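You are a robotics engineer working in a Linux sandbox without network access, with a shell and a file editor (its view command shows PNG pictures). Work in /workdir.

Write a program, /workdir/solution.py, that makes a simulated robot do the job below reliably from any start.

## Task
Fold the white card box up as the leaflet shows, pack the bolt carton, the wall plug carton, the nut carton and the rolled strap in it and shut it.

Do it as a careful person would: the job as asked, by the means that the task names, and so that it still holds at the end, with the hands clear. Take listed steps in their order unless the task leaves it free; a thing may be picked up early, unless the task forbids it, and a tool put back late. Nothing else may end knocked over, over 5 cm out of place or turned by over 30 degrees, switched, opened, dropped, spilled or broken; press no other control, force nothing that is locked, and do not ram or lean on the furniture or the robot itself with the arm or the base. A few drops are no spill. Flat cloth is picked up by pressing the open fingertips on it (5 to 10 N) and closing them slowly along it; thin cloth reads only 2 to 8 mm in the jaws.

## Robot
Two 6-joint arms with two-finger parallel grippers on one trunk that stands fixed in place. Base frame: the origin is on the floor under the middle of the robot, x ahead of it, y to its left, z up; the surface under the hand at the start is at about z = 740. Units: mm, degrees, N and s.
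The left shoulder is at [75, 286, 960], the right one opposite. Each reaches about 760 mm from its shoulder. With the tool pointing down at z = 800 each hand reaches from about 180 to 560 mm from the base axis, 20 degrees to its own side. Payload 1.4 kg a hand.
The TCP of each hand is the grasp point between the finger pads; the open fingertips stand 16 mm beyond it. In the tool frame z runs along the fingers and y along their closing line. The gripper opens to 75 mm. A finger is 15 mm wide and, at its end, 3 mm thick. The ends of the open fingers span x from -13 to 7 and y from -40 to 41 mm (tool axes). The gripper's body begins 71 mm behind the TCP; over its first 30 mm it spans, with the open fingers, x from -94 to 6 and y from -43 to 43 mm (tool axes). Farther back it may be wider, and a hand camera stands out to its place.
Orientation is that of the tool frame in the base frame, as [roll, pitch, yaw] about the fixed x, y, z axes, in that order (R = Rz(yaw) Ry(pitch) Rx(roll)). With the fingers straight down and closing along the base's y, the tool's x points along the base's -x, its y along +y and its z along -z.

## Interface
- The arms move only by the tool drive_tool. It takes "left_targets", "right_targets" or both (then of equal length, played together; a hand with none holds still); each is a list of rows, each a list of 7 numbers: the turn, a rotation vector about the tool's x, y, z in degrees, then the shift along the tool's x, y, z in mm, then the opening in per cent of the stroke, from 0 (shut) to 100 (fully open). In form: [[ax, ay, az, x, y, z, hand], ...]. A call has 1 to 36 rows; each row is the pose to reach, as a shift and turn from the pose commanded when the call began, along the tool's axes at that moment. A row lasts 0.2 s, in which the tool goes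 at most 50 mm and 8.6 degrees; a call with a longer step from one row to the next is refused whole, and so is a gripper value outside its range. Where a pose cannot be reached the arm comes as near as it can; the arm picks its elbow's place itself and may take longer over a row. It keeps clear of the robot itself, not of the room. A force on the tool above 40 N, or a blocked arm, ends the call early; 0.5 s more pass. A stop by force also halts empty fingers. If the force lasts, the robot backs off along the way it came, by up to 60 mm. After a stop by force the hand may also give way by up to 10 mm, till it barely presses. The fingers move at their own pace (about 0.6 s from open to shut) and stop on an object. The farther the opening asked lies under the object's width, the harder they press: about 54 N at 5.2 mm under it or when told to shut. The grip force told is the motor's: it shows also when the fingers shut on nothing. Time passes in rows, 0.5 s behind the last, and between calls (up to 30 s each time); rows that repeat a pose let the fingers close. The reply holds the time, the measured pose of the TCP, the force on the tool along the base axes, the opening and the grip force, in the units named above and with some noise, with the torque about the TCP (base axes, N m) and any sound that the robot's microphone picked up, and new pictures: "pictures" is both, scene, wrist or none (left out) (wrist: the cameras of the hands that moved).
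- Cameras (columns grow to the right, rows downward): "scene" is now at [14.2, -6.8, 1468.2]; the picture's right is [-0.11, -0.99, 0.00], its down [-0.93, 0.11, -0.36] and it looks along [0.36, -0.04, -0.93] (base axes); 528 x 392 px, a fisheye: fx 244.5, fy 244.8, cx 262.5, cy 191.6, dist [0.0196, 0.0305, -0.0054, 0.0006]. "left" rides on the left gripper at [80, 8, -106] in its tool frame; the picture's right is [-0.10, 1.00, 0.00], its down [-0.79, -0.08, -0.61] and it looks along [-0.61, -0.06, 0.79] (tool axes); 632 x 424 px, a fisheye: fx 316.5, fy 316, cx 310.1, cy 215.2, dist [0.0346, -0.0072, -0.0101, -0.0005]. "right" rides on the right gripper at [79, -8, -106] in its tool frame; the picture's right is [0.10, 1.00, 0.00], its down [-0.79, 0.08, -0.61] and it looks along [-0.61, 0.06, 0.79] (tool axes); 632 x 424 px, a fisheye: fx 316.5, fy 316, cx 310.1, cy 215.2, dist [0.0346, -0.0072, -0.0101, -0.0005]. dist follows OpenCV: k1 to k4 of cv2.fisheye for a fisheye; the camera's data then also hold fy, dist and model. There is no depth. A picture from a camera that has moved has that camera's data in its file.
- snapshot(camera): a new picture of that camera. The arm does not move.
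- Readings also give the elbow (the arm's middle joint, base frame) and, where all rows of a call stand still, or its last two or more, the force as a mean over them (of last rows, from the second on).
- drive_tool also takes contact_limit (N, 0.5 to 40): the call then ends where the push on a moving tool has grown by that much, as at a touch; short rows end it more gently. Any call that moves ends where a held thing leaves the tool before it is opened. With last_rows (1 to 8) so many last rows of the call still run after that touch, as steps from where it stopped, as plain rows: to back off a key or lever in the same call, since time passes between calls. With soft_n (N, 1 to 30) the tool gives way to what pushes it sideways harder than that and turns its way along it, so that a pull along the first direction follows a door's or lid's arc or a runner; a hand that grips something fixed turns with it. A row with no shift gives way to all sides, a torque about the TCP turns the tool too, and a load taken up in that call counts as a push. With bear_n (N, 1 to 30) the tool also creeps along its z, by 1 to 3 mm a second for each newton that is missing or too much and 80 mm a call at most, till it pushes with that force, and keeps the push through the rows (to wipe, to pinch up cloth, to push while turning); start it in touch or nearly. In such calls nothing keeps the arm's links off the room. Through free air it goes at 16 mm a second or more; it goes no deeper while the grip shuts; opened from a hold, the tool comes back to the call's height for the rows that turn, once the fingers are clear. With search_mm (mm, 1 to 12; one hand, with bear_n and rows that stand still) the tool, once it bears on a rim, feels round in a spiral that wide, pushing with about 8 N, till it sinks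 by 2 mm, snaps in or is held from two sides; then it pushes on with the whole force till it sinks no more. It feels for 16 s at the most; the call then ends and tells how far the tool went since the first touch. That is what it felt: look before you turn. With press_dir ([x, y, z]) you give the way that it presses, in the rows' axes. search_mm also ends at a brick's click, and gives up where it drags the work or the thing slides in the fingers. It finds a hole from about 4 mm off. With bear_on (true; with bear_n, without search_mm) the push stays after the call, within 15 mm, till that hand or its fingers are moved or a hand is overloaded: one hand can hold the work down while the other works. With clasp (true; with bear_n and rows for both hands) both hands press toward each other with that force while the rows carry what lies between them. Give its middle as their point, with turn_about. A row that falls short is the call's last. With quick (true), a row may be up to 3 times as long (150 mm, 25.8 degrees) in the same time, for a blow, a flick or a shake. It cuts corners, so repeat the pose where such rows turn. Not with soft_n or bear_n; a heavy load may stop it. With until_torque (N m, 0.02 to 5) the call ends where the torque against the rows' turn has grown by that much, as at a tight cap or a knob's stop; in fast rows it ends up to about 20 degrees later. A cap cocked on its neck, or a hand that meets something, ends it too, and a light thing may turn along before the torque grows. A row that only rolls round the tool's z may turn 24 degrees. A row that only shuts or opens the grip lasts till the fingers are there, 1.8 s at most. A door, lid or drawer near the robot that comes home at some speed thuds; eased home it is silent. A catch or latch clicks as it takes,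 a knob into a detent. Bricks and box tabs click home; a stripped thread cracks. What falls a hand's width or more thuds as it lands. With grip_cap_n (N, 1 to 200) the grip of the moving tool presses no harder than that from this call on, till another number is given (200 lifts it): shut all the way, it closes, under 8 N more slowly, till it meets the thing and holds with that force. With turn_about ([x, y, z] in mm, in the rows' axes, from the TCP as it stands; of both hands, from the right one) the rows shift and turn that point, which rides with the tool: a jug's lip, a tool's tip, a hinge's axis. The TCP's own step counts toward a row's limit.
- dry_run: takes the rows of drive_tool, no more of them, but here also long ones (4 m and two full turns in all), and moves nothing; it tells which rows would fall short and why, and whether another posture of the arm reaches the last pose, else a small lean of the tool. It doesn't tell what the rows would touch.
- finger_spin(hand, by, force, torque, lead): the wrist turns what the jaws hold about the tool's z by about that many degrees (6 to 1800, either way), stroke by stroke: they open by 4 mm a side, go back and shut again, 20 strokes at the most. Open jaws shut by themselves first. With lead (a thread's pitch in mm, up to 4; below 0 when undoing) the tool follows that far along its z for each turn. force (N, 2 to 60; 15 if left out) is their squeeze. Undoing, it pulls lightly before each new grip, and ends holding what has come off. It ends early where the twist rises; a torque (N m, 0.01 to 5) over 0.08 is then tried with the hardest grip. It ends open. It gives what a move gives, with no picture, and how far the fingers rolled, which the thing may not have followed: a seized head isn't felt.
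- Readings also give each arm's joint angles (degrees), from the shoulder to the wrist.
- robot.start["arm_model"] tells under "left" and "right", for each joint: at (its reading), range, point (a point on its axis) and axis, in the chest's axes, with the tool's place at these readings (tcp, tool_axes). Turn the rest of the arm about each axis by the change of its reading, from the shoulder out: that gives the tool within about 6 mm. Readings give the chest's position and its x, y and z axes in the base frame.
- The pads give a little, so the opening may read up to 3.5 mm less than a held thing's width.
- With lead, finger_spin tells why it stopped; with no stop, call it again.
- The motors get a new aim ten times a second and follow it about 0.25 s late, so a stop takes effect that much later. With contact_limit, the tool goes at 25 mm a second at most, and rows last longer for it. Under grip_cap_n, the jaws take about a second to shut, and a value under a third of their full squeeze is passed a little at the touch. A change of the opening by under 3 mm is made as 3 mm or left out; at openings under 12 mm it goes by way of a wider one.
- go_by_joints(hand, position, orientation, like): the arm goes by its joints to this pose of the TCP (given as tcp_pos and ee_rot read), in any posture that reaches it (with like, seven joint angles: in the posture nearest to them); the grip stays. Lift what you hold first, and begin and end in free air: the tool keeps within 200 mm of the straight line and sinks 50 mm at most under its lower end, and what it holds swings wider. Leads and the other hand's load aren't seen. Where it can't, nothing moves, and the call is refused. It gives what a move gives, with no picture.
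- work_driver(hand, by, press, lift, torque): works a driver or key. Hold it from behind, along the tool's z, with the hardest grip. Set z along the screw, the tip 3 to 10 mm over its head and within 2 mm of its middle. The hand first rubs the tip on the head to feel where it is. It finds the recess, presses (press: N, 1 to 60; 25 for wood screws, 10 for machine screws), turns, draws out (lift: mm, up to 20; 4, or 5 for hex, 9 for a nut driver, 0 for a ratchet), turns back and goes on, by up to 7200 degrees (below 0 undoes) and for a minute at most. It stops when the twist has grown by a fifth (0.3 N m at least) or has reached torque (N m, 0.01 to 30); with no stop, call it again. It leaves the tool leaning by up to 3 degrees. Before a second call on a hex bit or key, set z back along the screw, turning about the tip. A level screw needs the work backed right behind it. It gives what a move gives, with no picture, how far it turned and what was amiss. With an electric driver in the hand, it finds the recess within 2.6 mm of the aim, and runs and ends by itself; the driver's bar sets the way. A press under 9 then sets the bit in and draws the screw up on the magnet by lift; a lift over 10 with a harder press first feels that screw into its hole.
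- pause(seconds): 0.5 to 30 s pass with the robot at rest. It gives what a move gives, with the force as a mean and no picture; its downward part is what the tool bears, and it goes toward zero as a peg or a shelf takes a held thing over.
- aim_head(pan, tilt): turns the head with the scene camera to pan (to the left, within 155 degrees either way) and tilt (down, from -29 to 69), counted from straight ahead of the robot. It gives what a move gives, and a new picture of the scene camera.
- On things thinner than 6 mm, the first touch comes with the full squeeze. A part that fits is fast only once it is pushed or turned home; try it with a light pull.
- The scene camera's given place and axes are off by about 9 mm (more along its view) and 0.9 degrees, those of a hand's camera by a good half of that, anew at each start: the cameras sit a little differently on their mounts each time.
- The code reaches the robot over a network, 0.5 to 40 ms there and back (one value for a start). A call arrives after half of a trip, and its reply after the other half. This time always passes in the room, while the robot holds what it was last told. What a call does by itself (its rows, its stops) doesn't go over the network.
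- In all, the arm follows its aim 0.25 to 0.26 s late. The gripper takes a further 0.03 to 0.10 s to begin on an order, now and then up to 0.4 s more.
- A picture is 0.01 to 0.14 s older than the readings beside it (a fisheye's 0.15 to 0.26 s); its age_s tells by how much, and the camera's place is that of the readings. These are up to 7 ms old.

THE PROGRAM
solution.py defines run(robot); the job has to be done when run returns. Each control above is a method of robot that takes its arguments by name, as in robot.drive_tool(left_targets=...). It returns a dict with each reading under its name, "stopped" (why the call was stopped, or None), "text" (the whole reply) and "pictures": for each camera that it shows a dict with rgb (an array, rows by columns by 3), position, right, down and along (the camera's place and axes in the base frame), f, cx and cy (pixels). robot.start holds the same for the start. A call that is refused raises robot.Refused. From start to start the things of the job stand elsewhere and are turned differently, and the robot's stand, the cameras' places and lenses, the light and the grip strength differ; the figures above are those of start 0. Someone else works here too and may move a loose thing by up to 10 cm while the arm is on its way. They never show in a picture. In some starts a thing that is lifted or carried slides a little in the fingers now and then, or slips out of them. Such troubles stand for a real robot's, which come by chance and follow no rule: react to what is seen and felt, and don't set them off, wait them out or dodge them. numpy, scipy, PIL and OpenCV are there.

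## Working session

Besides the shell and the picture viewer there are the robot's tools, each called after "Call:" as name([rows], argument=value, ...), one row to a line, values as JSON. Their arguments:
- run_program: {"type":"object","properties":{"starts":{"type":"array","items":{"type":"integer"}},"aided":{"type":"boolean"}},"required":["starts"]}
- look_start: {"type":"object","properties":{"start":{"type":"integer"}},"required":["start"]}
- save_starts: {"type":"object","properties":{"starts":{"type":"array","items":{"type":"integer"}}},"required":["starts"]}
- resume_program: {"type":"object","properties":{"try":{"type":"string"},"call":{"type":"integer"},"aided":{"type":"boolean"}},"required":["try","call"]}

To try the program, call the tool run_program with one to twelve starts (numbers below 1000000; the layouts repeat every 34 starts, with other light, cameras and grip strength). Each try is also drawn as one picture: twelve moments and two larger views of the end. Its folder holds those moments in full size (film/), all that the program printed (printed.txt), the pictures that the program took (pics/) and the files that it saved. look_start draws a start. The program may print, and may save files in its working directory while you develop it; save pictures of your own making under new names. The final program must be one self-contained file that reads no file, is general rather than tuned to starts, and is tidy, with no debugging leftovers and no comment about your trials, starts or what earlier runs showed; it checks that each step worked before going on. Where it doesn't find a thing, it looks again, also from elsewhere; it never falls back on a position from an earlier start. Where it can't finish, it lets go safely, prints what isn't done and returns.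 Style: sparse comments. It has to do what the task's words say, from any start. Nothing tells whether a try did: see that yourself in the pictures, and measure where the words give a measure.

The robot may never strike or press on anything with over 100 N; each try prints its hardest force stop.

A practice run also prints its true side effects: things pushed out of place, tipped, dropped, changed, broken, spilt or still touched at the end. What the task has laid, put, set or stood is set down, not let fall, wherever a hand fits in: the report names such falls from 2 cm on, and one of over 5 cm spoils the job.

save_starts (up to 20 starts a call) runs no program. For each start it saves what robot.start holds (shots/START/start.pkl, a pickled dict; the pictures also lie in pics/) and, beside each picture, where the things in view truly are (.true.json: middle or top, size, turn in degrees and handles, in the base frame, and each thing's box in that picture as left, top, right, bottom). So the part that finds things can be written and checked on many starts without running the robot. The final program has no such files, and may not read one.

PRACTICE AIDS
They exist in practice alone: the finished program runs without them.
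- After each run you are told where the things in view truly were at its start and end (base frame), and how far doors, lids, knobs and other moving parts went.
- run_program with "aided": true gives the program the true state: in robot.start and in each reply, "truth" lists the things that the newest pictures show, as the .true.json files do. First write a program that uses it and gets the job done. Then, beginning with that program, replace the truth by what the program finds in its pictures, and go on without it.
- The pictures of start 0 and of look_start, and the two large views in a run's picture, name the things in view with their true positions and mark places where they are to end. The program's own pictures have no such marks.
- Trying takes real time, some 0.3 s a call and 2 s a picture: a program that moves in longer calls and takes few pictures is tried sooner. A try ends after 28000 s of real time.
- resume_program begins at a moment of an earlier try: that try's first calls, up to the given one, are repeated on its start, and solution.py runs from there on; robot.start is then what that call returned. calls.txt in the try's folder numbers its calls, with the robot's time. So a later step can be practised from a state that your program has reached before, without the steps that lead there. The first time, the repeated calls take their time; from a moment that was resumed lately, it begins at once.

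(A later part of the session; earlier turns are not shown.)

```bash
cd /workdir && cat src/b_model.py src/c_arm.py
```

```text
# The blank, in its own frame: origin under the middle of the floor, x across, y toward the lid.
CARD = 3.0


def mirrored(half):
    return half + [(-x, y) for x, y in half[::-1]]


def make_panels():
    """name: (parent, point on the crease, crease axis, outline)"""
    p = {'floor': (None, (0, 0), (1, 0), mirrored([(101.5, -76.5), (101.5, 76.5)])),
         'wall': ('floor', (0, -76.6), (-1, 0), mirrored([(98, -129.6), (98, -76.6)])),
         'top': ('wall', (0, -129.6), (-1, 0), mirrored([(98, -136.3), (98, -129.6)])),
         'inner': ('top', (0, -136.3), (-1, 0), mirrored([(40, -187.5), (41, -190), (73, -190), (74, -187.5),
                                                          (96, -187.5), (98, -136.3)])),
         'back': ('floor', (0, 76.6), (1, 0), mirrored([(98, 76.6), (98, 129.9)])),
         'lid': ('back', (0, 129.9), (1, 0), mirrored([(97, 129.9), (97, 273)])),
         'flap': ('lid', (0, 273), (1, 0), mirrored([(93, 273), (81, 318)]))}
    for s, end in ((-1, 'near'), (1, 'far')):
        def shape(points, t=1):
            points = [(s * x, t * y) for x, y in points]
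            return points[::s * t]
        p[end + ' side'] = ('floor', (s * 101.5, 0), (0, -s),
                            shape([(101.5, -74), (154.5, -74), (154.5, 74), (101.5, 74)]))
        for t, which in ((-1, 'front'), (1, 'back')):
            p[f'{end} {which} ear'] = (end + ' side', (0, t * 73.2), (t, 0),
                                       shape([(104, 73.2), (153, 73.2), (153, 113), (143, 132), (104, 132)], t))
        p[end + ' wing'] = ('lid', (s * 97, 0), (0, -s),
                            shape([(97, 135), (110, 139), (122, 150), (133, 166), (142, 186), (142, 249), (97, 266)]))
    return {k: (parent, np.r_[at, CARD / 2], np.r_[axis, 0.0], np.array(outline, float))
            for k, (parent, at, axis, outline) in p.items()}


PANELS = make_panels()


def unfold(frame, angles):
    """Pose of each panel: it takes points of the flat blank to where they now are."""
    poses = {}
    for name, (parent, at, axis, _) in PANELS.items():
        poses[name] = frame if parent is None else poses[parent] @ turn(at, axis, angles.get(name, 0))
    return poses


def outline_distance(outline, p):
    """Distance of plane points from a polygon, negative inside."""
    a, d = outline, np.roll(outline, -1, 0) - outline
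    w = p[:, None] - a
    t = np.clip((w * d).sum(2) / (d * d).sum(1), 0, 1)
    gap = np.linalg.norm(w - t[..., None] * d, axis=2).min(1)
    spans = (w[..., 1] >= 0) != (w[..., 1] >= d[:, 1])
    beyond = (w[..., 0] * d[:, 1] - w[..., 1] * d[:, 0]) * d[:, 1] < 0
    return np.where((spans & beyond).sum(1) % 2, -gap, gap)


def beads(capsules):
    """Rows of x, y, z, radius along capsules."""
    return np.vstack([np.c_[np.linspace(a, b, n), np.linspace(*np.broadcast_to(r, 2), n)]
                      for a, b, r in capsules for n in [int(np.linalg.norm(np.subtract(b, a)) / np.min(r) / 0.8) + 2]])


def hand_beads(opening):
    parts = [((x, -32, z), (x, 32, z), 12) for x in (-84, -64, -44, -24, -5) for z in (-82, -93)]
    parts += [((-44, 0, -110), (-44, 0, -150), 31), ((-10, 0, -112), (75, 0, -122), 11), ((88, -6, -118), (88, 6, -118), 20)]
    for s in (-1, 1):
        for z, back in ((14, -5), (8, -10), (1, -15), (-7, -20), (-16, -25), (-26, -32), (-37, -42), (-48, -55), (-60, -80)):
            r = 1.5 + 0.125 * (16 - z)
            y = s * (opening / 2 + r)
            parts.append(((7 - r, y, z), (back + r, y, z), r))
    return beads(parts)


def arm_beads(chain, q, opening):
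    """Spheres that fill the arm and the hand, in the base frame."""
    T, p, axis = chain.fk(q)
    along = rot(13.7 * axis[2]) @ unit(p[3] - p[2])
    knee = p[3] - 195 * along
    arm = beads([(p[0], p[1], 45), (p[1], p[2], 34), (p[2], knee, 46), (knee, p[3], 28), (p[2], p[3], 28),
                 (p[3] - 6 * axis[3], p[3] + 6 * axis[3], 35), (p[3], p[4], 30), (p[4] - 45 * axis[4], p[4] + 35 * axis[4], 35)])
    hand = hand_beads(opening)
    return np.vstack([arm, np.c_[apply(T, hand[:, :3]), hand[:, 3]]])


def bead_gap(a, b):
    return (cdist(a[:, :3], b[:, :3]) - a[:, 3:] - b[:, 3]).min()


def plate_gap(balls):
    """Clearance from the plate that carries the arms."""
    b = balls[balls[:, 3] < 40]
    return (np.hypot(np.maximum(b[:, 0] - 160, 0), np.maximum(b[:, 2] - 860, 0)) - b[:, 3]).min()


def block_gap(balls, blocks):
    """Least clearance from things on the bench, each given by its outline and its top."""
    return min([(np.hypot(np.maximum(outline_distance(outline, balls[:, :2]), 0), np.maximum(balls[:, 2] - top, 0))
                 - balls[:, 3]).min() for outline, top in blocks], default=999)


def card_gaps(balls, poses):
    """Least clearance between the spheres and each panel."""
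    gaps = {}
    for name, T in poses.items():
        p = apply(inv(T), balls[:, :3])
        side = np.maximum(outline_distance(PANELS[name][3], p[:, :2]), 0)
        gaps[name] = (np.hypot(side, np.maximum(np.abs(p[:, 2] - CARD / 2) - CARD / 2, 0)) - balls[:, 3]).min()
    return gaps


def touching(poses, name, point, R, opening=0, tip=(0, 0, 16)):
    """Tool pose with the tip at a panel's point, backed off its outer face until the hand just touches it."""
    hand, out = hand_beads(opening), -poses[name][:3, 2]
    T = pose(apply(poses[name], point) + 70 * out - R @ tip, R)
    for _ in range(12):
        T[:3, 3] -= out * card_gaps(np.c_[apply(T, hand[:, :3]), hand[:, 3]], {name: poses[name]})[name]
    return T


def rectangle(length, width):
    return np.array([(1, -1, 0), (1, 1, 0), (-1, 1, 0), (-1, -1, 0)]) * [length / 2, width / 2, 0]


ITEM_HEIGHT, BOARD_HEIGHT = 22, 12
BOARD = rectangle(190, 280)
# name: (outline, width in the jaws, place on the box's floor)
ITEMS = {'bolt carton': (rectangle(112, 36), 36, (-28, -26)),
         'wall plug carton': (rectangle(75, 40), 40, (-52, 30)),
         'nut carton': (rectangle(55, 40), 40, (22, 30)),
         'rolled strap': (np.array([rz(a) @ [24, 0, 0] for a in range(0, 360, 20)]), 48, (60, -24))}


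TIP = np.array([0.0, 0.0, 16.0])
STROKE = 75.0
SOFT = np.array([0.19, 0.19, 0.19, 2.3, 3.0, 5.7])  # give of the motors, degrees per N m
FLEX = np.array([0.1, 0.08, 0.05, 0.6, 0.6, 0.8])  # give beyond the motors, which no reading shows
DRAG = np.array([0.1, 0.38, 0.33, 0.5, 0.5, 0.4])  # lag from friction, degrees
PLAY = np.array([0.11, 0.08, 0.03, 0.1, 0.1, 0.12])


def aim(lean, heading, camera):
    """Tool axes: leaning from straight down toward heading, with the camera's side toward the azimuth `camera`."""
    return rot(rz(heading) @ [0, -lean, 0]) @ rz(camera - 180) @ DOWN


def place(p, R, point=TIP):
    """Tool pose that puts its `point` at p."""
    return pose(np.asarray(p, float) - R @ point, R)


class Arm:
    """One arm. Poses given to it are true ones; `zero` holds the errors of its joint readings."""

    def __init__(self, job, h):
        self.job, self.h = job, h
        self.chain = Chain(job.now, h)
        self.zero = np.zeros(6)
        self.opening = min(STROKE, job.now[h + '_opening'])
        self.point, self.adrift, self.recovering = TIP, False, False
        self.resync()
        self.seen_at = self.aimed

    def resync(self):
        self.cmd, self.push, self.drag = read_pose(self.job.now, self.h), np.zeros(3), np.zeros(6)
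        self.aimed = self.joints

    def set_zero(self, zero):
        self.aimed, self.zero = self.aimed + zero - self.zero, zero

    @property
    def other(self):
        return self.job.arms[self.h == 'left']

    @property
    def busy(self):
        return self.push.any() or self.gap > self.opening + 2

    @property
    def readings(self):
        return np.array(self.job.now[self.h + '_joint angles'])[self.chain.k]

    @property
    def joints(self):
        return self.readings + self.sag(self.readings, self.push, self.point)[0]

    @property
    def tool(self):
        return self.chain.fk(self.joints)[0]

    @property
    def goal(self):
        return self.chain.fk(self.aimed)[0]

    @property
    def force(self):
        return np.array(self.job.now[self.h + '_wrist_force'])

    @property
    def gap(self):
        return self.job.now[self.h + '_opening']

    def beads(self):
        return arm_beads(self.chain, self.joints, self.gap)

    def sag(self, q, push, point):
        """How far the joints lie from their readings, and the torque that the push takes."""
        T, pts, axes = self.chain.fk(q)
        weight = np.cross(axes, apply(T, [-20, 0, -110]) - pts)[:, 2] * -0.008
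        torque = np.cross(axes, apply(T, point) - pts) @ push / 1000
        return self.zero + FLEX * (weight - torque) - PLAY * self.drag / DRAG, torque

    def solve(self, T):
        """Joint angles for a pose, or None."""
        x, y = T[:2, 3] - self.chain.point[0, :2]
        swing = np.degrees(np.arctan2(y, x)) * np.sign(self.chain.axis[0, 2])
        for roll in (0, 80, -80):
            q, miss = self.chain.ik(T, [swing, 40, 90, 40, 90, roll], 60)
            if miss < 0.5:
                return q

    def reach(self, T):
        q = self.solve(T)
        if q is None:
            raise Failed(f'the {self.h} arm cannot reach {T[:3, 3].round()}')
        return q

    def rows(self, path, openings, forces, point, step):
        """Commands that lead through the poses, allowing for the joints' give and friction."""
        rows, q, drag = [], self.aimed, self.drag
        was = self.goal, self.opening, self.push
        for now in zip(path, openings, forces):
            n = int(np.divide(apart(was[0], now[0]), [step, 7]).max()) + 1
            for t in np.arange(1, n + 1) / n:
                T, gap, F = blend(was[0], now[0], t), was[1] + t * (now[1] - was[1]), was[2] + t * (now[2] - was[2])
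                before, (q, miss) = q, self.chain.ik(T, q)
                if miss > 6:
                    self.drag = drag
                    raise Failed(f'the {self.h} arm cannot reach {T[:3, 3].round()}')
                self.drag = np.clip(self.drag + 4 * (q - before), -DRAG, DRAG)
                sag, torque = self.sag(q, F, point)
                command = np.clip(q - sag + SOFT * torque + self.drag, self.chain.lo, self.chain.hi)
                rows.append((self.chain.fk(command)[0], gap))
            was = now
        self.aimed = q
        return rows

    def move(self, path, opening=None, force=(0, 0, 0), point=TIP, step=35, still=0, **limits):
        """Drives through the poses, leaning on the joints so as to push with `force` at `point` there."""
        path = path if isinstance(path, list) else [path]
        if np.ndim(opening) == 0 and opening is not None:
            self.opening = opening
        openings = np.broadcast_to(self.opening if opening is None else opening, len(path))
        forces = np.broadcast_to(np.asarray(force, float), (len(path), 3))
        rows = self.rows(path, openings, forces, point, step)
        self.push, self.point = forces[-1], point
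        self.send(rows + rows[-1:] * still, **limits)

    def play(self, plan, **options):
        """Moves through rows of pose, opening and force."""
        poses, openings, forces = zip(*plan)
        self.move(list(poses), openings, forces, **{'step': 14, **options})

    def grip(self, opening, still=3):
        self.move(self.goal, opening, self.push, self.point, still=still)

    def lift(self, height):
        """Eases off and rises."""
        self.move([self.goal, pose(height * UP) @ self.goal], point=self.point, step=25, still=1)

    def send(self, rows, **limits):
        """Plays commanded poses. A stop lets both arms go slack, so the other one is set to work again."""
        while rows:
            part, last = [], self.cmd
            for G, gap in rows:
                n = int(np.divide(apart(last, G), [48, 8.3]).max()) + 1
                part += [(blend(last, G, (i + 1) / n), gap) for i in range(n)]
                last = G
            part, rows = part[:36], part[36:]
            targets = [[*rotvec(E), *E[:3, 3], float(np.clip(100 * gap / STROKE, 0, 100))]
                       for G, gap in part for E in [inv(self.cmd) @ G]]
            reply = self.job.call('drive_tool', **{self.h + '_targets': targets}, **limits)
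            self.cmd, self.opening = part[-1]
            if reply['stopped'] or 'out of reach' in reply['text']:
                self.cmd, self.adrift = read_pose(reply, self.h), True
            if reply['stopped']:
                other = self.other
                held, other.cmd, other.adrift = other.cmd, read_pose(reply, other.h), True
                if other.busy and not self.recovering:
                    other.recovering = True
                    try:
                        other.send([(held, other.opening)] * 2)
                    finally:
                        other.recovering = False
                row = re.search(r'row (\d+)', reply['stopped'])
                if self.job.carried or 'held thing' not in reply['stopped'] or not row:
                    self.resync()
                    raise Stopped(f"the {self.h} arm was {reply['stopped']}")
                rows = part[int(row[1]) - 1:] + rows

    def anchor(self):
        """After a stop the commanded pose is only roughly known; this sets it anew."""
        if self.adrift:
            self.adrift = False
            angles = Rot.from_matrix(self.cmd[:3, :3]).as_euler('xyz', degrees=True)
            try:
                self.job.call('go_by_joints', hand=self.h, position=self.cmd[:3, 3].tolist(), orientation=angles.tolist(),
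                              like=list(self.job.now[self.h + '_joint angles']))
            except self.job.robot.Refused:
                self.adrift = True
```

```bash
cd /workdir && cat src/d_sight.py
```

```text
NAMES = list(PANELS)
PARENT = np.array([NAMES.index(PANELS[name][0] or name) for name in NAMES])
SLOTS = [np.array([(s * 38, -72), (s * 38, -67), (s * 74, -67), (s * 74, -72)][::s], float) for s in (1, -1)]
CORNER = np.array([-170, -200])


def label_map():
    """Which panel each square millimetre of the flat blank belongs to, -1 for none."""
    labels = np.full((530, 341), -1, np.int32)
    for k, name in enumerate(NAMES):
        cv2.fillPoly(labels, [np.int32((PANELS[name][3] - CORNER) * 16)], k, shift=4)
    return labels


LABELS = label_map()


def label_at(p):
    i = np.clip(np.nan_to_num(p[..., :2] - CORNER).round(), 0, [340, 529]).astype(int)
    return LABELS[i[..., 1], i[..., 0]]


def make_edges(length=16):
    """Short pieces of the blank's cut edges and creases."""
    rows = []
    for k, name in enumerate(NAMES):
        parent, at, axis, outline = PANELS[name]
        for ring in [outline] + SLOTS * (parent is None):
            for a, b in zip(ring, np.roll(ring, -1, 0)):
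                size = np.linalg.norm(b - a)
                if size < 9:
                    continue
                t, n = (b - a) / size, int(np.ceil(size / length))
                out = np.array([t[1], -t[0]])
                for s in (np.arange(n) + 0.5) / n:
                    p = a + t * (1.5 + s * (size - 3))
                    other = label_at(p + 1.6 * out) if ring is outline else -1
                    if other < 0 or NAMES[other] == parent:
                        rows.append([k, other >= 0, *p, CARD / 2, *(t * (size - 3) / n / 2), 0, *out, 0])
    rows = np.array(rows)
    return rows[:, 0].astype(int), rows[:, 1] > 0, rows[:, 2:5], rows[:, 5:8], rows[:, 8:]


EDGE_PANEL, EDGE_CREASE, EDGE_AT, EDGE_HALF, EDGE_OUT = make_edges()


def carried_by(name):
    return [name] + [n for k in NAMES if PANELS[k][0] == name for n in carried_by(k)]


EDGE_ON = {name: np.isin(EDGE_PANEL, [NAMES.index(n) for n in carried_by(name)]) for name in NAMES}


def first_card(eye, points, poses, *skip):
    """The first panel along each ray from the eye through the points (-1 for none), and how far off it is."""
    rays = points - eye
    rays /= np.linalg.norm(rays, axis=1)[:, None]
    first, nearest = np.full(len(points), -1), np.full(len(points), np.inf)
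    for k, T in enumerate(poses):
        e, d = (eye - T[:3, 3]) @ T[:3, :3], rays @ T[:3, :3]
        t = (CARD / 2 - e[2]) / (d[:, 2] + 1e-9)
        hit = (t > 0) & (t < nearest) & (label_at(e + t[:, None] * d) == k)
        for panels in skip:
            hit &= panels != k
        first[hit], nearest[hit] = k, t[hit]
    return first, nearest


def tucked_away(angles):
    """Marks the panels that lie out of sight between or behind others."""
    names = []
    if angles['wall'] > 75 and angles['top'] + angles['inner'] > 160:
        names += ['near front ear', 'far front ear']
    if angles['back'] > 75 and angles['lid'] > 80:
        names += ['near wing', 'far wing', 'near back ear', 'far back ear', 'flap', 'inner']
    return np.isin(NAMES, names)


def sample(image, uv, outside):
    return map_coordinates(image, [uv[..., 1], uv[..., 0]], order=1, cval=outside)


RIM = 1.09
FAINT = 0.045
NEUTRAL = 0.35
# Logarithms of red over green and of blue over green, counted from white.
COLOURS = {'card': (0, 0), 'board': (-0.22, -0.1), 'wood': (0.2, -0.38), 'chipboard': (0.36, -0.85),
           'bolt carton': (-0.38, 0.45), 'wall plug carton': (0.15, -1.2), 'nut carton': (0.85, -0.12),
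           'rolled strap': (0.68, -1.0)}


class View(Camera):
    """A picture made ready for finding the card's edges in it."""

    def __init__(self, pic, arm):
        super().__init__(pic)
        self.arm, self.name, self.read = arm, arm.h if arm else 'scene', self.T
        self.grey = cv2.GaussianBlur(self.rgb[..., 2].astype(np.float32), (0, 0), 0.7) + 12
        level = np.log(cv2.GaussianBlur(self.rgb.astype(np.float32), (0, 0), 0.8) + 6)
        self.hue, self.warmth = level[..., [0, 2]] - level[..., 1:2], level[..., 0] - level[..., 2]
        if arm:
            self.on_tool, self.bare = inv(read_pose(arm.job.now, arm.h)) @ self.T, arm.joints - arm.zero

    def mask(self, balls):
        """Notes where the robot hides the view."""
        hidden = np.zeros(self.grey.shape, np.uint8)
        q = apply(inv(self.T), balls[:, :3])
        far = np.linalg.norm(q, axis=1)
        keep = (far > np.maximum(1.1 * balls[:, 3], 60)) & (q[:, 2] > 0.15 * far)
        for (u, v), r in zip(self.pixel(q[keep]), np.arcsin(balls[keep, 3] / far[keep]) * self.f[0]):
            cv2.circle(hidden, (int(u), int(v)), int(1.1 * r + 2), 1, -1)
        rgb = self.rgb.astype(int)
        dark = (rgb.max(2) < 0.42 * np.percentile(rgb.max(2), 92)) & (rgb[..., 0] < 1.3 * rgb[..., 2] + 6)
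        dark = cv2.dilate(cv2.morphologyEx(dark.astype(np.uint8), cv2.MORPH_OPEN, np.ones((7, 7))), np.ones((5, 5)))
        near = cv2.dilate(hidden, np.ones((31, 31)))
        v, u = np.indices(hidden.shape)
        rim = np.hypot(u - self.c[0], v - self.c[1]) > RIM * self.f[0]
        self.hidden = (hidden | (dark & near) | rim).astype(np.float32)

    def edges(self, frame, angles):
        """The pieces of edge that should show: index, place, pixel, half length and normal in pixels, and
        whether it is known that the normal points to the darker side."""
        poses, eye = np.array(list(unfold(frame, angles).values())), self.T[:3, 3]
        bend = np.array([angles.get(n, 0) for n in NAMES])[EDGE_PANEL]
        i = np.flatnonzero((~EDGE_CREASE | (bend > 30)) & ~tucked_away(angles)[EDGE_PANEL])
        own, crease = EDGE_PANEL[i], EDGE_CREASE[i]
        joined = np.where(crease, PARENT[own], own)
        p, half, out = (np.einsum('nij,nj->ni', poses[own, :3, :3], x[i]) for x in (EDGE_AT, EDGE_HALF, EDGE_OUT))
        p += poses[own, :3, 3]
        far = np.linalg.norm(eye - p, axis=1)
        across = np.cross(half, eye - p)
        across *= (np.sign((across * out).sum(1)) / (np.linalg.norm(across, axis=1) + 1e-9))[:, None]
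        beyond = first_card(eye, p + across * (3 + far / 150)[:, None], poses)[0]
        # Faces are the brighter the more they look upward, and a cut edge is dark.
        side = np.sign(((eye - poses[:, :3, 3]) * poses[:, :3, 2]).sum(1))
        face = poses[:, :3, 2] * side[:, None]
        lighter = np.where(beyond < 0, 1, face[own, 2] - face[beyond, 2])
        cut = ~crease & ((out * (eye - p)).sum(1) > 0.25 * far)
        sure, sign = cut | (np.abs(lighter) > 0.45), np.where(lighter < -0.45, -1, 1)
        corner = (face[own] + face[joined]) / np.maximum(1 + (face[own] * face[joined]).sum(1), 0.5)[:, None]
        p = p + CARD / 2 * np.where((side[own] == side[joined])[:, None], corner * np.where(cut, sign, 1)[:, None], across)
        clear = first_card(eye, p, poses, own, joined)[1] > far - 3
        uv = self.project(p)
        t = self.project(p + half) - uv
        size = np.linalg.norm(t, axis=1)
        normal = t[:, ::-1] * [1, -1] / (size[:, None] + 1e-9)
        normal *= (sign * np.sign(((self.project(p + across) - uv) * normal).sum(1)))[:, None]
        ok = clear & (sure | ~crease) & (size > 0.8) & (sample(self.hidden, uv, 1) < 0.5)
        return [x[ok] for x in (i, p, uv, t, normal, sure)]

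    def contrast(self, uv, t, normal, sure, reach):
        """Offsets along the normals and the step in brightness at each; NaN where it is hidden."""
        s = np.arange(-reach - 1, reach + 1.01, 0.5)
        q = uv[:, None, None] + s[:, None, None] * normal[:, None, None] + np.linspace(-1, 1, 7)[:, None] * t[:, None, None]
        level, warmth = (sample(image, q, 1).mean(2) for image in (self.grey, self.warmth))
        step = (level[:, :-4] - level[:, 4:]) / np.maximum(level[:, :-4], level[:, 4:])
        step = np.where(sure[:, None], np.maximum(step + 0.6 * (warmth[:, 4:] - warmth[:, :-4]), -0.35 * step), np.abs(step))
        hidden = sample(self.hidden, q[:, :, ::3], 1).max(2) > 0.1
        return s[2:-2], np.where(hidden[:, :-4] | hidden[:, 4:], np.nan, step)

    def support(self, t, sure, step):
        """What each step in brightness tells for an edge there, or against it."""
        worth = np.minimum(np.linalg.norm(t, axis=1) / 5, 1) * np.where(sure, 1, 0.4)
        return np.nan_to_num(np.clip(step / np.where(sure, 0.28, 0.18)[:, None], 0, 1) - NEUTRAL) * worth[:, None]

    def whitest(self):
        """Hue of the palest things in view."""
        blue, usable = self.rgb[..., 2], (self.hidden == 0) & (self.rgb.max(2) < 250)
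        return np.median(self.hue[usable & (blue >= np.percentile(blue[usable], 95))], 0)

    def likeness(self, name):
        """1 where the picture has that thing's colour, -1 where it has another, 0 where it is hidden."""
        gaps = {k: np.linalg.norm(self.hue - self.white - np.float32(c), axis=2) for k, c in COLOURS.items()}
        own = gaps.pop(name)
        like = np.clip((np.min(list(gaps.values()), 0) - own) / 0.12, -1, 1)
        like[self.rgb.max(2) < (0.4 if name == 'card' else 0.12) * np.percentile(self.rgb.max(2), 95)] = -1
        if name in ITEMS:
            like = cv2.morphologyEx(like, cv2.MORPH_CLOSE, np.ones((7, 7) if self.arm else (3, 3)))
        return (like * (1 - self.hidden)).astype(np.float32)

    def match(self, like, shape, at, reach, cell, yaws, rim):
        """Best place for a shape (sets of points, each a convex piece) on the level plane through `at`:
        gives its score, from -1 to 1, and its pose."""
        eye = self.T[:3, 3]
        z = at[2] + min(ITEM_HEIGHT, np.median(np.vstack(shape)[:, 2]))

        def shadow(p):
            return (eye + (p - eye) * (z - eye[2]) / np.minimum(p[:, 2:] - eye[2], -20) - at)[:, :2] / cell
        shadows = [[shadow(apply(pose(at, rz(yaw)), piece)) for piece in shape] for yaw in yaws]
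        m, n = int(max(np.abs(np.vstack(s)).max() for s in shadows) + rim / cell) + 2, int(reach / cell)
        x, y = np.meshgrid(*[np.arange(-m - n, m + n + 1) * cell] * 2)
        flat = sample(like, self.project(np.stack([at[0] + x, at[1] + y, z + 0 * x], -1)), 0)
        best = -1, None
        for yaw, pieces in zip(yaws, shadows):
            inside = np.zeros((2 * m + 1,) * 2, np.float32)
            for piece in pieces:
                cv2.fillConvexPoly(inside, cv2.convexHull(np.int32((piece + m) * 16)), 1, shift=4)
            around = cv2.dilate(inside, cv2.getStructuringElement(cv2.MORPH_ELLIPSE, (2 * int(rim / cell) + 1,) * 2)) - inside
            scores = cv2.matchTemplate(flat, (inside / inside.sum() - around / around.sum()) / 2, cv2.TM_CCORR)
            _, score, _, (i, j) = cv2.minMaxLoc(scores)
            if score > best[0]:
                best = score, pose(at + [(i - n) * cell, (j - n) * cell, 0], rz(yaw))
        return best

    def find(self, name, shape, at, reach, cell, yaws, rim):
        """A coarse match, then a fine one."""
        like = self.likeness(name)
        _, T = self.match(like, shape, np.asarray(at, float), reach, cell, yaws, rim)
        near = yaw_of(T) + np.linspace(-1, 1, 9) * (yaws[1] - yaws[0]) if len(yaws) > 1 else yaws
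        return self.match(like, shape, T[:3, 3], 8 * cell, cell / 2.5, near, rim)

    def fingertip(self, guess):
        """Pixel of the dark fingertip's end near the guess, or None."""
        u, v = np.int32(guess) - [24, 26]
        window = cv2.resize(self.rgb[v:v + 56, u:u + 48].max(2).astype(np.float32), None, fx=4, fy=4,
                            interpolation=cv2.INTER_CUBIC)
        dark, light = np.percentile(window, [5, 60])
        _, labels, stats, _ = cv2.connectedComponentsWithStats((window < (dark + light) / 2).astype(np.uint8))
        if light < 2.5 * dark or len(stats) < 2:
            return None
        k = 1 + stats[1:, 4].argmax()
        top = stats[k, 1]
        columns = np.flatnonzero(labels[min(top + 12, 223)] == k)
        if top > 4 and 27 <= len(columns) <= 40:
            return np.array([u + columns.mean() / 4 - 0.375, v + top / 4 - 0.5])


SLACK = np.array([0.1, 0.13, 0.16, 0.4, 0.4, 0.4])
PIVOT = np.array([0, -78.0, 0])


class Belief:
    """Where the box is, how it is folded, and how far off the arms' readings and the cameras' mounts are."""

    def __init__(self):
        spreads = {'box': [1, 1, 1], 'tilt': [0.05], 'bench': [3], 'scene mount': [5, 5, 7, 0.7, 0.7, 0.7]}
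        for h in HANDS:
            spreads.update({h + ' zero': [1, 1, 1, 1.8, 1.8, 2.5], h + ' slack': SLACK,
                            h + ' mount': [3, 3, 4, 0.4, 0.4, 0.4]})
        spreads.update({name: [0.3] for name in NAMES[1:]})
        ends = np.cumsum([len(s) for s in spreads.values()])
        self.index = {k: np.arange(e - len(s), e) for (k, s), e in zip(spreads.items(), ends)}
        self.x = np.zeros(ends[-1])
        self.P = np.diag(np.concatenate(list(spreads.values())) ** 2.0)
        self['bench'] = 740

    def __getitem__(self, key):
        x = self.x[self.index[key]]
        return x if len(x) > 1 else x[0]

    def __setitem__(self, key, value):
        self.x[self.index[key]] = value

    def spread(self, key):
        return np.sqrt(self.P.diagonal()[self.index[key]])

    def copy(self):
        twin = Belief()
        twin.x, twin.P = self.x.copy(), self.P.copy()
        return twin

    def reset(self, key, value, spread):
        i = self.index[key]
        self.x[i], self.P[i], self.P[:, i] = value, 0, 0
        self.P[i, i] = np.square(spread)

    def loosen(self, key, spread, keep=1.0):
        i = self.index[key]
        self.x[i] *= keep
        self.P[i] *= keep
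        self.P[:, i] *= keep
        self.P[i, i] += np.square(spread)

    @property
    def footing(self):
        x, y, yaw = self['box']
        return pose([x, y, self['bench']], rz(yaw))

    @property
    def frame(self):
        return self.footing @ turn(PIVOT, ACROSS, self['tilt'])

    @property
    def angles(self):
        return {name: self[name] for name in NAMES[1:]}

    def aim_view(self, view):
        """Puts the view's camera where it is believed to be. Gives the motions that its unknowns stand for."""
        T, moves, h = view.read, [], view.name
        if view.arm:
            tool, pts, axes = view.arm.chain.fk(view.bare + self[h + ' zero'] + self[h + ' slack'])
            T = tool @ view.on_tool
            moves = [(i, p, a) for k in (' zero', ' slack') for i, p, a in zip(self.index[h + k], pts, axes)]
        view.T = T = T @ pose(self[h + ' mount'][:3], rot(self[h + ' mount'][3:]))
        return moves + list(zip(self.index[h + ' mount'], [None] * 3 + [T[:3, 3]] * 3, [*T[:3, :3].T] * 2))

    def slopes(self, view, moves, p, normal, i=None):
        """How far each point moves along its normal in the picture with each unknown."""
        uv = view.project(p)
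        g = np.stack([((view.project(p + 0.1 * e) - uv) * normal).sum(1) * 10 for e in np.eye(3)], 1)

        def slope(at, axis):
            return g @ axis if at is None else np.radians((np.cross(axis, p - at) * g).sum(1))
        J = np.zeros((len(p), len(self.x)))
        for k, at, axis in moves:
            J[:, k] = -slope(at, axis)
        if i is not None:
            F = self.footing
            J[:, self.index['box']] = np.c_[g[:, :2], slope(F[:3, 3], UP)]
            J[:, self.index['tilt'][0]] = slope(apply(F, PIVOT), F[:3, 0])
            J[:, self.index['bench']] = g[:, 2:]
            for name, T in list(unfold(self.frame, self.angles).items())[1:]:
                _, at, axis, _ = PANELS[name]
                J[:, self.index[name][0]] = EDGE_ON[name][i] * slope(apply(T, at), T[:3, :3] @ axis)
        return J

    def fit_fingers(self, view):
        """Learns where a hand's camera sits from the tips of its open fingers."""
        for side in (-1, 1):
            moves = self.aim_view(view)[-6:]
            mount = self[view.name + ' mount']
            p = apply(view.T @ inv(view.on_tool @ pose(mount[:3], rot(mount[3:]))), [[6.5, side * 40, 16]] * 2)
            guess = view.project(p[0])
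            seen = view.fingertip(guess)
            if seen is not None:
                J = self.slopes(view, moves, p, np.eye(2))
                weight = np.linalg.inv(J @ self.P @ J.T + 0.8 * np.eye(2))
                if (seen - guess) @ weight @ (seen - guess) < 16:
                    gain = self.P @ J.T @ weight
                    self.x, self.P = self.x + gain @ (seen - guess), self.P - gain @ J @ self.P

    def measure(self, views, reach):
        """For all pieces of edge in view: slopes, offsets, steps in brightness, support and distance."""
        parts = []
        for view in views:
            moves = self.aim_view(view)
            i, p, uv, t, normal, sure = view.edges(self.frame, self.angles)
            s, step = view.contrast(uv, t, normal, sure, reach)
            parts.append((self.slopes(view, moves, p, normal, i), np.nan_to_num(step), view.support(t, sure, step),
                          np.linalg.norm(p - view.T[:3, 3], axis=1)))
        return s, *(np.concatenate(x) for x in zip(*parts))

    def fit(self, views):
        """Fits the model's edges to the pictures: a random search first, then least squares.
        Gives the support found and the share of the edges that showed."""
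        x0, weight, random = self.x.copy(), np.linalg.inv(self.P), np.random.default_rng(0)
        P, reach = self.P, np.inf
        while reach > 9:
            J = self.measure(views, 1)[1]
            if len(J) < 6:
                self.x = x0
                return 0.0, 0.0
            reach = int(np.clip(3 * np.percentile(np.sqrt(((J @ P) * J).sum(1)), 85), 4, min(90, reach / 2)))
            s, J, _, support, _ = self.measure(views, reach)
            best, widths = np.zeros((1, len(x0))), np.maximum(reach / np.array([4, 8, 14]), 1.2)
            for width in widths:
                d = np.arange(-int(3 * width), int(3 * width) + 1)[None] / 2
                table = grey_dilation(support, structure=-0.35 * (d / width) ** 2)
                table[:, [0, -1]] = 0
                draws = random.normal(size=(2400, len(x0))) @ np.linalg.cholesky(P).T
                dx = np.vstack([best, np.resize(best, draws.shape) + draws * random.uniform(0.3, 1.3, (2400, 1))])
                k = np.clip((dx @ J.T - s[0]) * 2 + 0.5, 0, len(s) - 1).astype(int)
                off = self.x - x0 + dx
                score = table[np.arange(len(J)), k].sum(1) - 0.5 * ((off @ weight) * off).sum(1) * 0.35
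                best, P = dx[np.argsort(-score)[:12]], self.narrowed(weight, J, width)
            self.x, P = self.x + best[0], self.narrowed(weight, J, 1.5 * widths[-1])
        for reach in (5, 3, 2.5):
            s, J, step, support, far = self.measure(views, np.ceil(reach))
            peak = (step >= np.roll(step, 1, 1)) & (step >= np.roll(step, -1, 1)) & (step > FAINT)
            peak[:, [0, -1]] = False
            k = (peak * np.sqrt(np.clip(step, 0, 0.5)) * np.maximum(0, 1 - 0.6 * (s / reach) ** 2)).argmax(1)
            n = np.flatnonzero(k > 0)
            a, b, c = (step[n, k[n] + d] for d in (-1, 0, 1))
            J, miss = J[n], s[k[n]] + 0.25 * (a - c) / (a - 2 * b + c - 1e-9)
            noise = np.hypot(reach / 4, 200 / far[n]) * np.clip(0.15 / b, 1, 2)
            dx = np.zeros(len(x0))
            for soft in (9, 3, 1.5, 1):
                w = 1 / (noise ** 2 + (miss - J @ dx) ** 2 / soft)
                P = np.linalg.inv(weight + (J.T * w) @ J)
                dx = P @ (J.T @ (w * miss) - weight @ (self.x - x0))
            self.x = self.x + dx
        self.P = (P + P.T) / 2
        total, share = self.judge(views)
        return total - 0.17 * (self.x - x0) @ weight @ (self.x - x0), share

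    @staticmethod
    def narrowed(weight, J, width):
        P = np.linalg.inv(weight + J.T @ J * 4 / (len(J) * width ** 2))
        return (P + P.T) / 2

    def judge(self, views):
        total, most = 0.0, 1e-9
        for view in views:
            self.aim_view(view)
            _, _, uv, t, normal, sure = view.edges(self.frame, self.angles)
            step = view.contrast(uv, t, normal, sure, 1.5)[1]
            total += view.support(t, sure, step).max(1).sum()
            most += view.support(t, sure, step * 0 + 1).max(1).sum()
        return total, total / most
```

```bash
cd /workdir && cat src/e_job.py
```

```text
PARKED = np.array([-45, 15, 100, 60, 90, 0.0])


def between(q0, q1, step=7):
    return list(np.linspace(q0, q1, int(np.abs(q1 - q0).max() / step) + 2)[1:])


def solid(outline, height):
    return [np.vstack([outline, outline + height * UP])]


def better(fit, bolder):
    return bolder if bolder[0] > fit[0] + 5 else fit


class Job:
    """The robot, and what it knows of the box and the bench."""

    def __init__(self, robot):
        self.robot, self.now = robot, dict(robot.start)
        self.belief = Belief()
        self.arms = self.left, self.right = Arm(self, 'left'), Arm(self, 'right')
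        self.white, self.items, self.unpacked = {}, {}, list(ITEMS)
        self.edge = self.board = self.grasp = self.carried = None
        self.clicks = self.stops = 0
        self.buckle = np.zeros(3)

    def call(self, control, **arguments):
        reply = dict(getattr(self.robot, control)(**arguments))
        self.clicks += str(reply.get('heard')).count('click')
        stops = int(re.match(r'\d+', str(reply.get('stops so far', self.stops)))[0])
        if stops > self.stops:
            self.stops, reply['stopped'] = stops, reply.get('stopped') or 'stopped by force'
        self.now.update(reply)
        return reply

    def wait(self, seconds):
        self.call('pause', seconds=seconds)

    @property
    def frame(self):
        return self.belief.frame

    @property
    def angles(self):
        return self.belief.angles

    def at(self, p, R, point=TIP):
        """Tool pose from a place and axes in the box's frame."""
        return self.frame @ place(p, R, point)

    def along(self, v):
        return self.frame[:3, :3] @ v

    # Seeing

    def drift(self, arm, q):
        """The slack in an arm's joints is new after a long move."""
        keep = np.exp(-np.abs(q - arm.seen_at).max() / 30 - 0.05)
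        self.belief.loosen(arm.h + ' slack', SLACK * np.sqrt(1 - keep ** 2), keep)
        arm.seen_at = q
        self.trim()

    def trim(self):
        for arm in self.arms:
            arm.set_zero(self.belief[arm.h + ' zero'] + self.belief[arm.h + ' slack'])

    def view(self, camera):
        arm = self.arms[HANDS.index(camera)] if camera in HANDS else None
        view = View(self.call('snapshot', camera=camera)['pictures'][camera], arm)
        if arm:
            self.drift(arm, arm.aimed)
        self.belief.aim_view(view)
        view.mask(np.vstack([a.beads() + [0, 0, 0, 4 * (a is not arm)] for a in self.arms]))
        view.white = self.white.setdefault(camera, view.whitest())
        return view

    def search(self, belief, view, reach, yaws):
        """Sets the box where its outline matches the white in the picture."""
        shape = [apply(T, np.c_[PANELS[name][3], np.full(len(PANELS[name][3]), CARD)])
                 for name, T in unfold(turn(PIVOT, ACROSS, belief['tilt']), belief.angles).items()]
        _, T = view.find('card', shape, belief.footing[:3, 3], reach, 6, yaws, 24)
        belief.reset('box', [*T[:2, 3], yaw_of(T)], [9, 9, 2.5])

    def fit(self, prior, views, cases):
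        """Best fit over the ranges of the unknown angles: support, share of the edges seen, and the belief."""
        best = None
        for case in cases:
            for values in itertools.product(*[np.linspace(a, b, int((b - a + 14) / 15) + 1) for a, b in case.values()]):
                belief = prior.copy()
                for (name, (a, b)), value in zip(case.items(), values):
                    belief.reset(name, value, 6 if b > a else 2)
                trial = *belief.fit(views), belief
                best = trial if best is None or trial[0] > best[0] else best
        return best

    def look(self, *cameras, stray=1.0, unknown={}, loose={}):
        """Takes pictures and brings the belief up to date. `unknown` gives a range for each crease that may
        lie anywhere in it, or a list of such cases; `loose` a spread for those that may have shifted a little."""
        views = [self.view(camera) for camera in cameras]
        cases = unknown if isinstance(unknown, list) else [unknown]
        self.belief.loosen('box', [stray, stray, stray / 2.5])
        for name, spread in loose.items():
            self.belief.loosen(name, spread)
        support, share, belief = self.fit(self.belief, views, cases)
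        was, leeway = self.belief['box'][:2], 25 + 3 * self.belief.spread('box')[0]
        if share < 0.35:
            wider = self.belief.copy()
            for name, spread in {'box': [8, 8, 2], **dict.fromkeys(loose, 8)}.items():
                wider.loosen(name, spread)
            support, share, belief = better((support, share, belief), self.fit(wider, views, cases))
        if share < 0.5 and (self.carried or not any(arm.busy for arm in self.arms)):
            if 'scene' not in cameras:
                views.append(self.view('scene'))
                support, share, belief = self.fit(self.belief, views, cases)
            moved = self.belief.copy()
            for name in cases[0]:
                moved[name] = belief[name]
            self.search(moved, next(v for v in views if not v.arm), 150, moved['box'][2] + np.arange(-48, 49, 6))
            support, share, belief = better((support, share, belief), self.fit(moved, views, cases))
        if share > 0.25 or unknown:
            self.belief = belief
        for view in views:
            self.belief.aim_view(view)
        self.trim()
        if np.linalg.norm(self.belief['box'][:2] - was) > leeway:
            raise Failed('the box has been moved')

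    def spot(self, name, view, at, reach):
        """Looks for an item in a picture, and notes it if it is there."""
        outline, bench = ITEMS[name][0], self.belief['bench']
        yaws = np.arange(0, 180, 9) if len(outline) == 4 else [0]
        cell = 2 if view.arm else 3.5
        at = [*at[:2], min(at[2], bench + BOARD_HEIGHT)]
        score, T = view.find(name, solid(outline, ITEM_HEIGHT), at, reach, cell, yaws, 9)
        if score < 0.5:
            return False
        grid = np.c_[np.mgrid[-80:81:5, -50:51:5].reshape(2, -1).T, np.zeros(33 * 21)]
        around = view.project(apply(T, grid[np.abs(outline_distance(outline[:, :2], grid[:, :2]) - 14) < 9]))
        board, wood = ((sample(view.likeness(ground), around, 0) > 0).sum() for ground in ('board', 'wood'))
        inside = outline_distance(PANELS['floor'][3], apply(inv(self.frame), T[None, :3, 3])[:, :2])[0] < 0
        z = bench + (CARD if inside else BOARD_HEIGHT * (board > 0.7 * wood))
        if abs(z - T[2, 3]) > 1:
            score, T = view.find(name, solid(outline, ITEM_HEIGHT), [*T[:2, 3], z], 40, cell, yaws, 9)
        self.items[name] = T
        return True

    # Moving

    def blocks(self):
        """Outline and top of what stands on the bench, and of the leaflet behind it."""
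        bench, found = self.belief['bench'], []
        if self.board is not None:
            outline = apply(self.board, BOARD)[:, :2]
            found += [(outline, bench + BOARD_HEIGHT),
                      (rectangle(600, 600)[:, :2] + [self.edge + 300, outline[:, 1].min() - 320], bench + 50)]
            found += [(rectangle(200, 900)[:, :2] + [self.edge + 462 + 0.36 * z, outline[:, 1].max() + 480], bench + z + 60)
                      for z in range(0, 300, 60)]
        return found + [(apply(T, ITEMS[name][0])[:, :2], T[2, 3] + ITEM_HEIGHT) for name, T in self.items.items()]

    def clearance(self, arm, q, opening, scene):
        balls, (poses, other, blocks) = arm_beads(arm.chain, q, opening), scene
        return np.array([min(card_gaps(balls, poses).values()), bead_gap(balls, other),
                         min((balls[:, 2] - balls[:, 3]).min() - self.belief['bench'], plate_gap(balls)), block_gap(balls, blocks)])

    def travel(self, arm, T, opening):
        """Takes a hand to a pose through free air, as low as is safe."""
        q1 = arm.reach(T)
        self.drift(arm, q1)
        q0, scene = arm.aimed, (unfold(self.frame, self.angles), arm.other.beads(), self.blocks())
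        ends = np.minimum(self.clearance(arm, q0, arm.opening, scene), self.clearance(arm, q1, opening, scene))
        need, best = np.minimum(ends - 3, [14, 30, 10, 14]), None
        for height in (0, 45, 80, 120, 170, 230, 290):
            vias = [arm.chain.ik(pose(UP * max(0, self.belief['bench'] + height - apply(G, TIP)[2])) @ G, q)[0]
                    for G, q in ((arm.goal, q0), (T, q1))]
            vias = np.clip(vias, arm.chain.lo + [5, 5, 15, 5, 5, 5], arm.chain.hi - 5)
            legs = between(q0, vias[0], 3), between(*vias), between(vias[1], q1, 3)
            gaps = [arm.opening] * len(legs[0]) + list(np.linspace(arm.opening, opening, len(legs[1]))) + [opening] * len(legs[2])
            way = sum(legs, [])
            short = min((self.clearance(arm, q, gap, scene) - need).min() for q, gap in zip(way, gaps))
            if best is None or short > best[0]:
                best = short, way, gaps
            if short >= 0:
                break
        arm.move([arm.chain.fk(q)[0] for q in best[1][:-1]] + [T], best[2], step=45, still=2)
        arm.anchor()

    def approach(self, arm, target, opening, *cameras, **sight):
        """Travels to the pose that target() gives and looks from there, again if that shifts the pose."""
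        for _ in range(3):
            T = target()
            self.travel(arm, T, opening)
            self.look(arm.h, *cameras, **sight)
            if apart(T, target())[0] < 12:
                return

    def park(self, arm):
        self.travel(arm, arm.chain.fk(PARKED)[0], 36)

    def back_off(self, arm):
        arm.aimed, self.carried = arm.joints, None
        arm.move(arm.goal, arm.gap + 14 if 1 < arm.gap < 60 else None, point=arm.point, still=3)
        arm.move(pose(15 * UP) @ arm.goal @ pose([0, 0, -25]), still=1)

    def insist(self, what, arm, act, check, tries=4):
        """Acts until the check passes."""
        for attempt in range(tries):
            try:
                act(attempt)
            except Stopped:
                self.back_off(arm)
            if check():
                return
        raise Failed(what)
```

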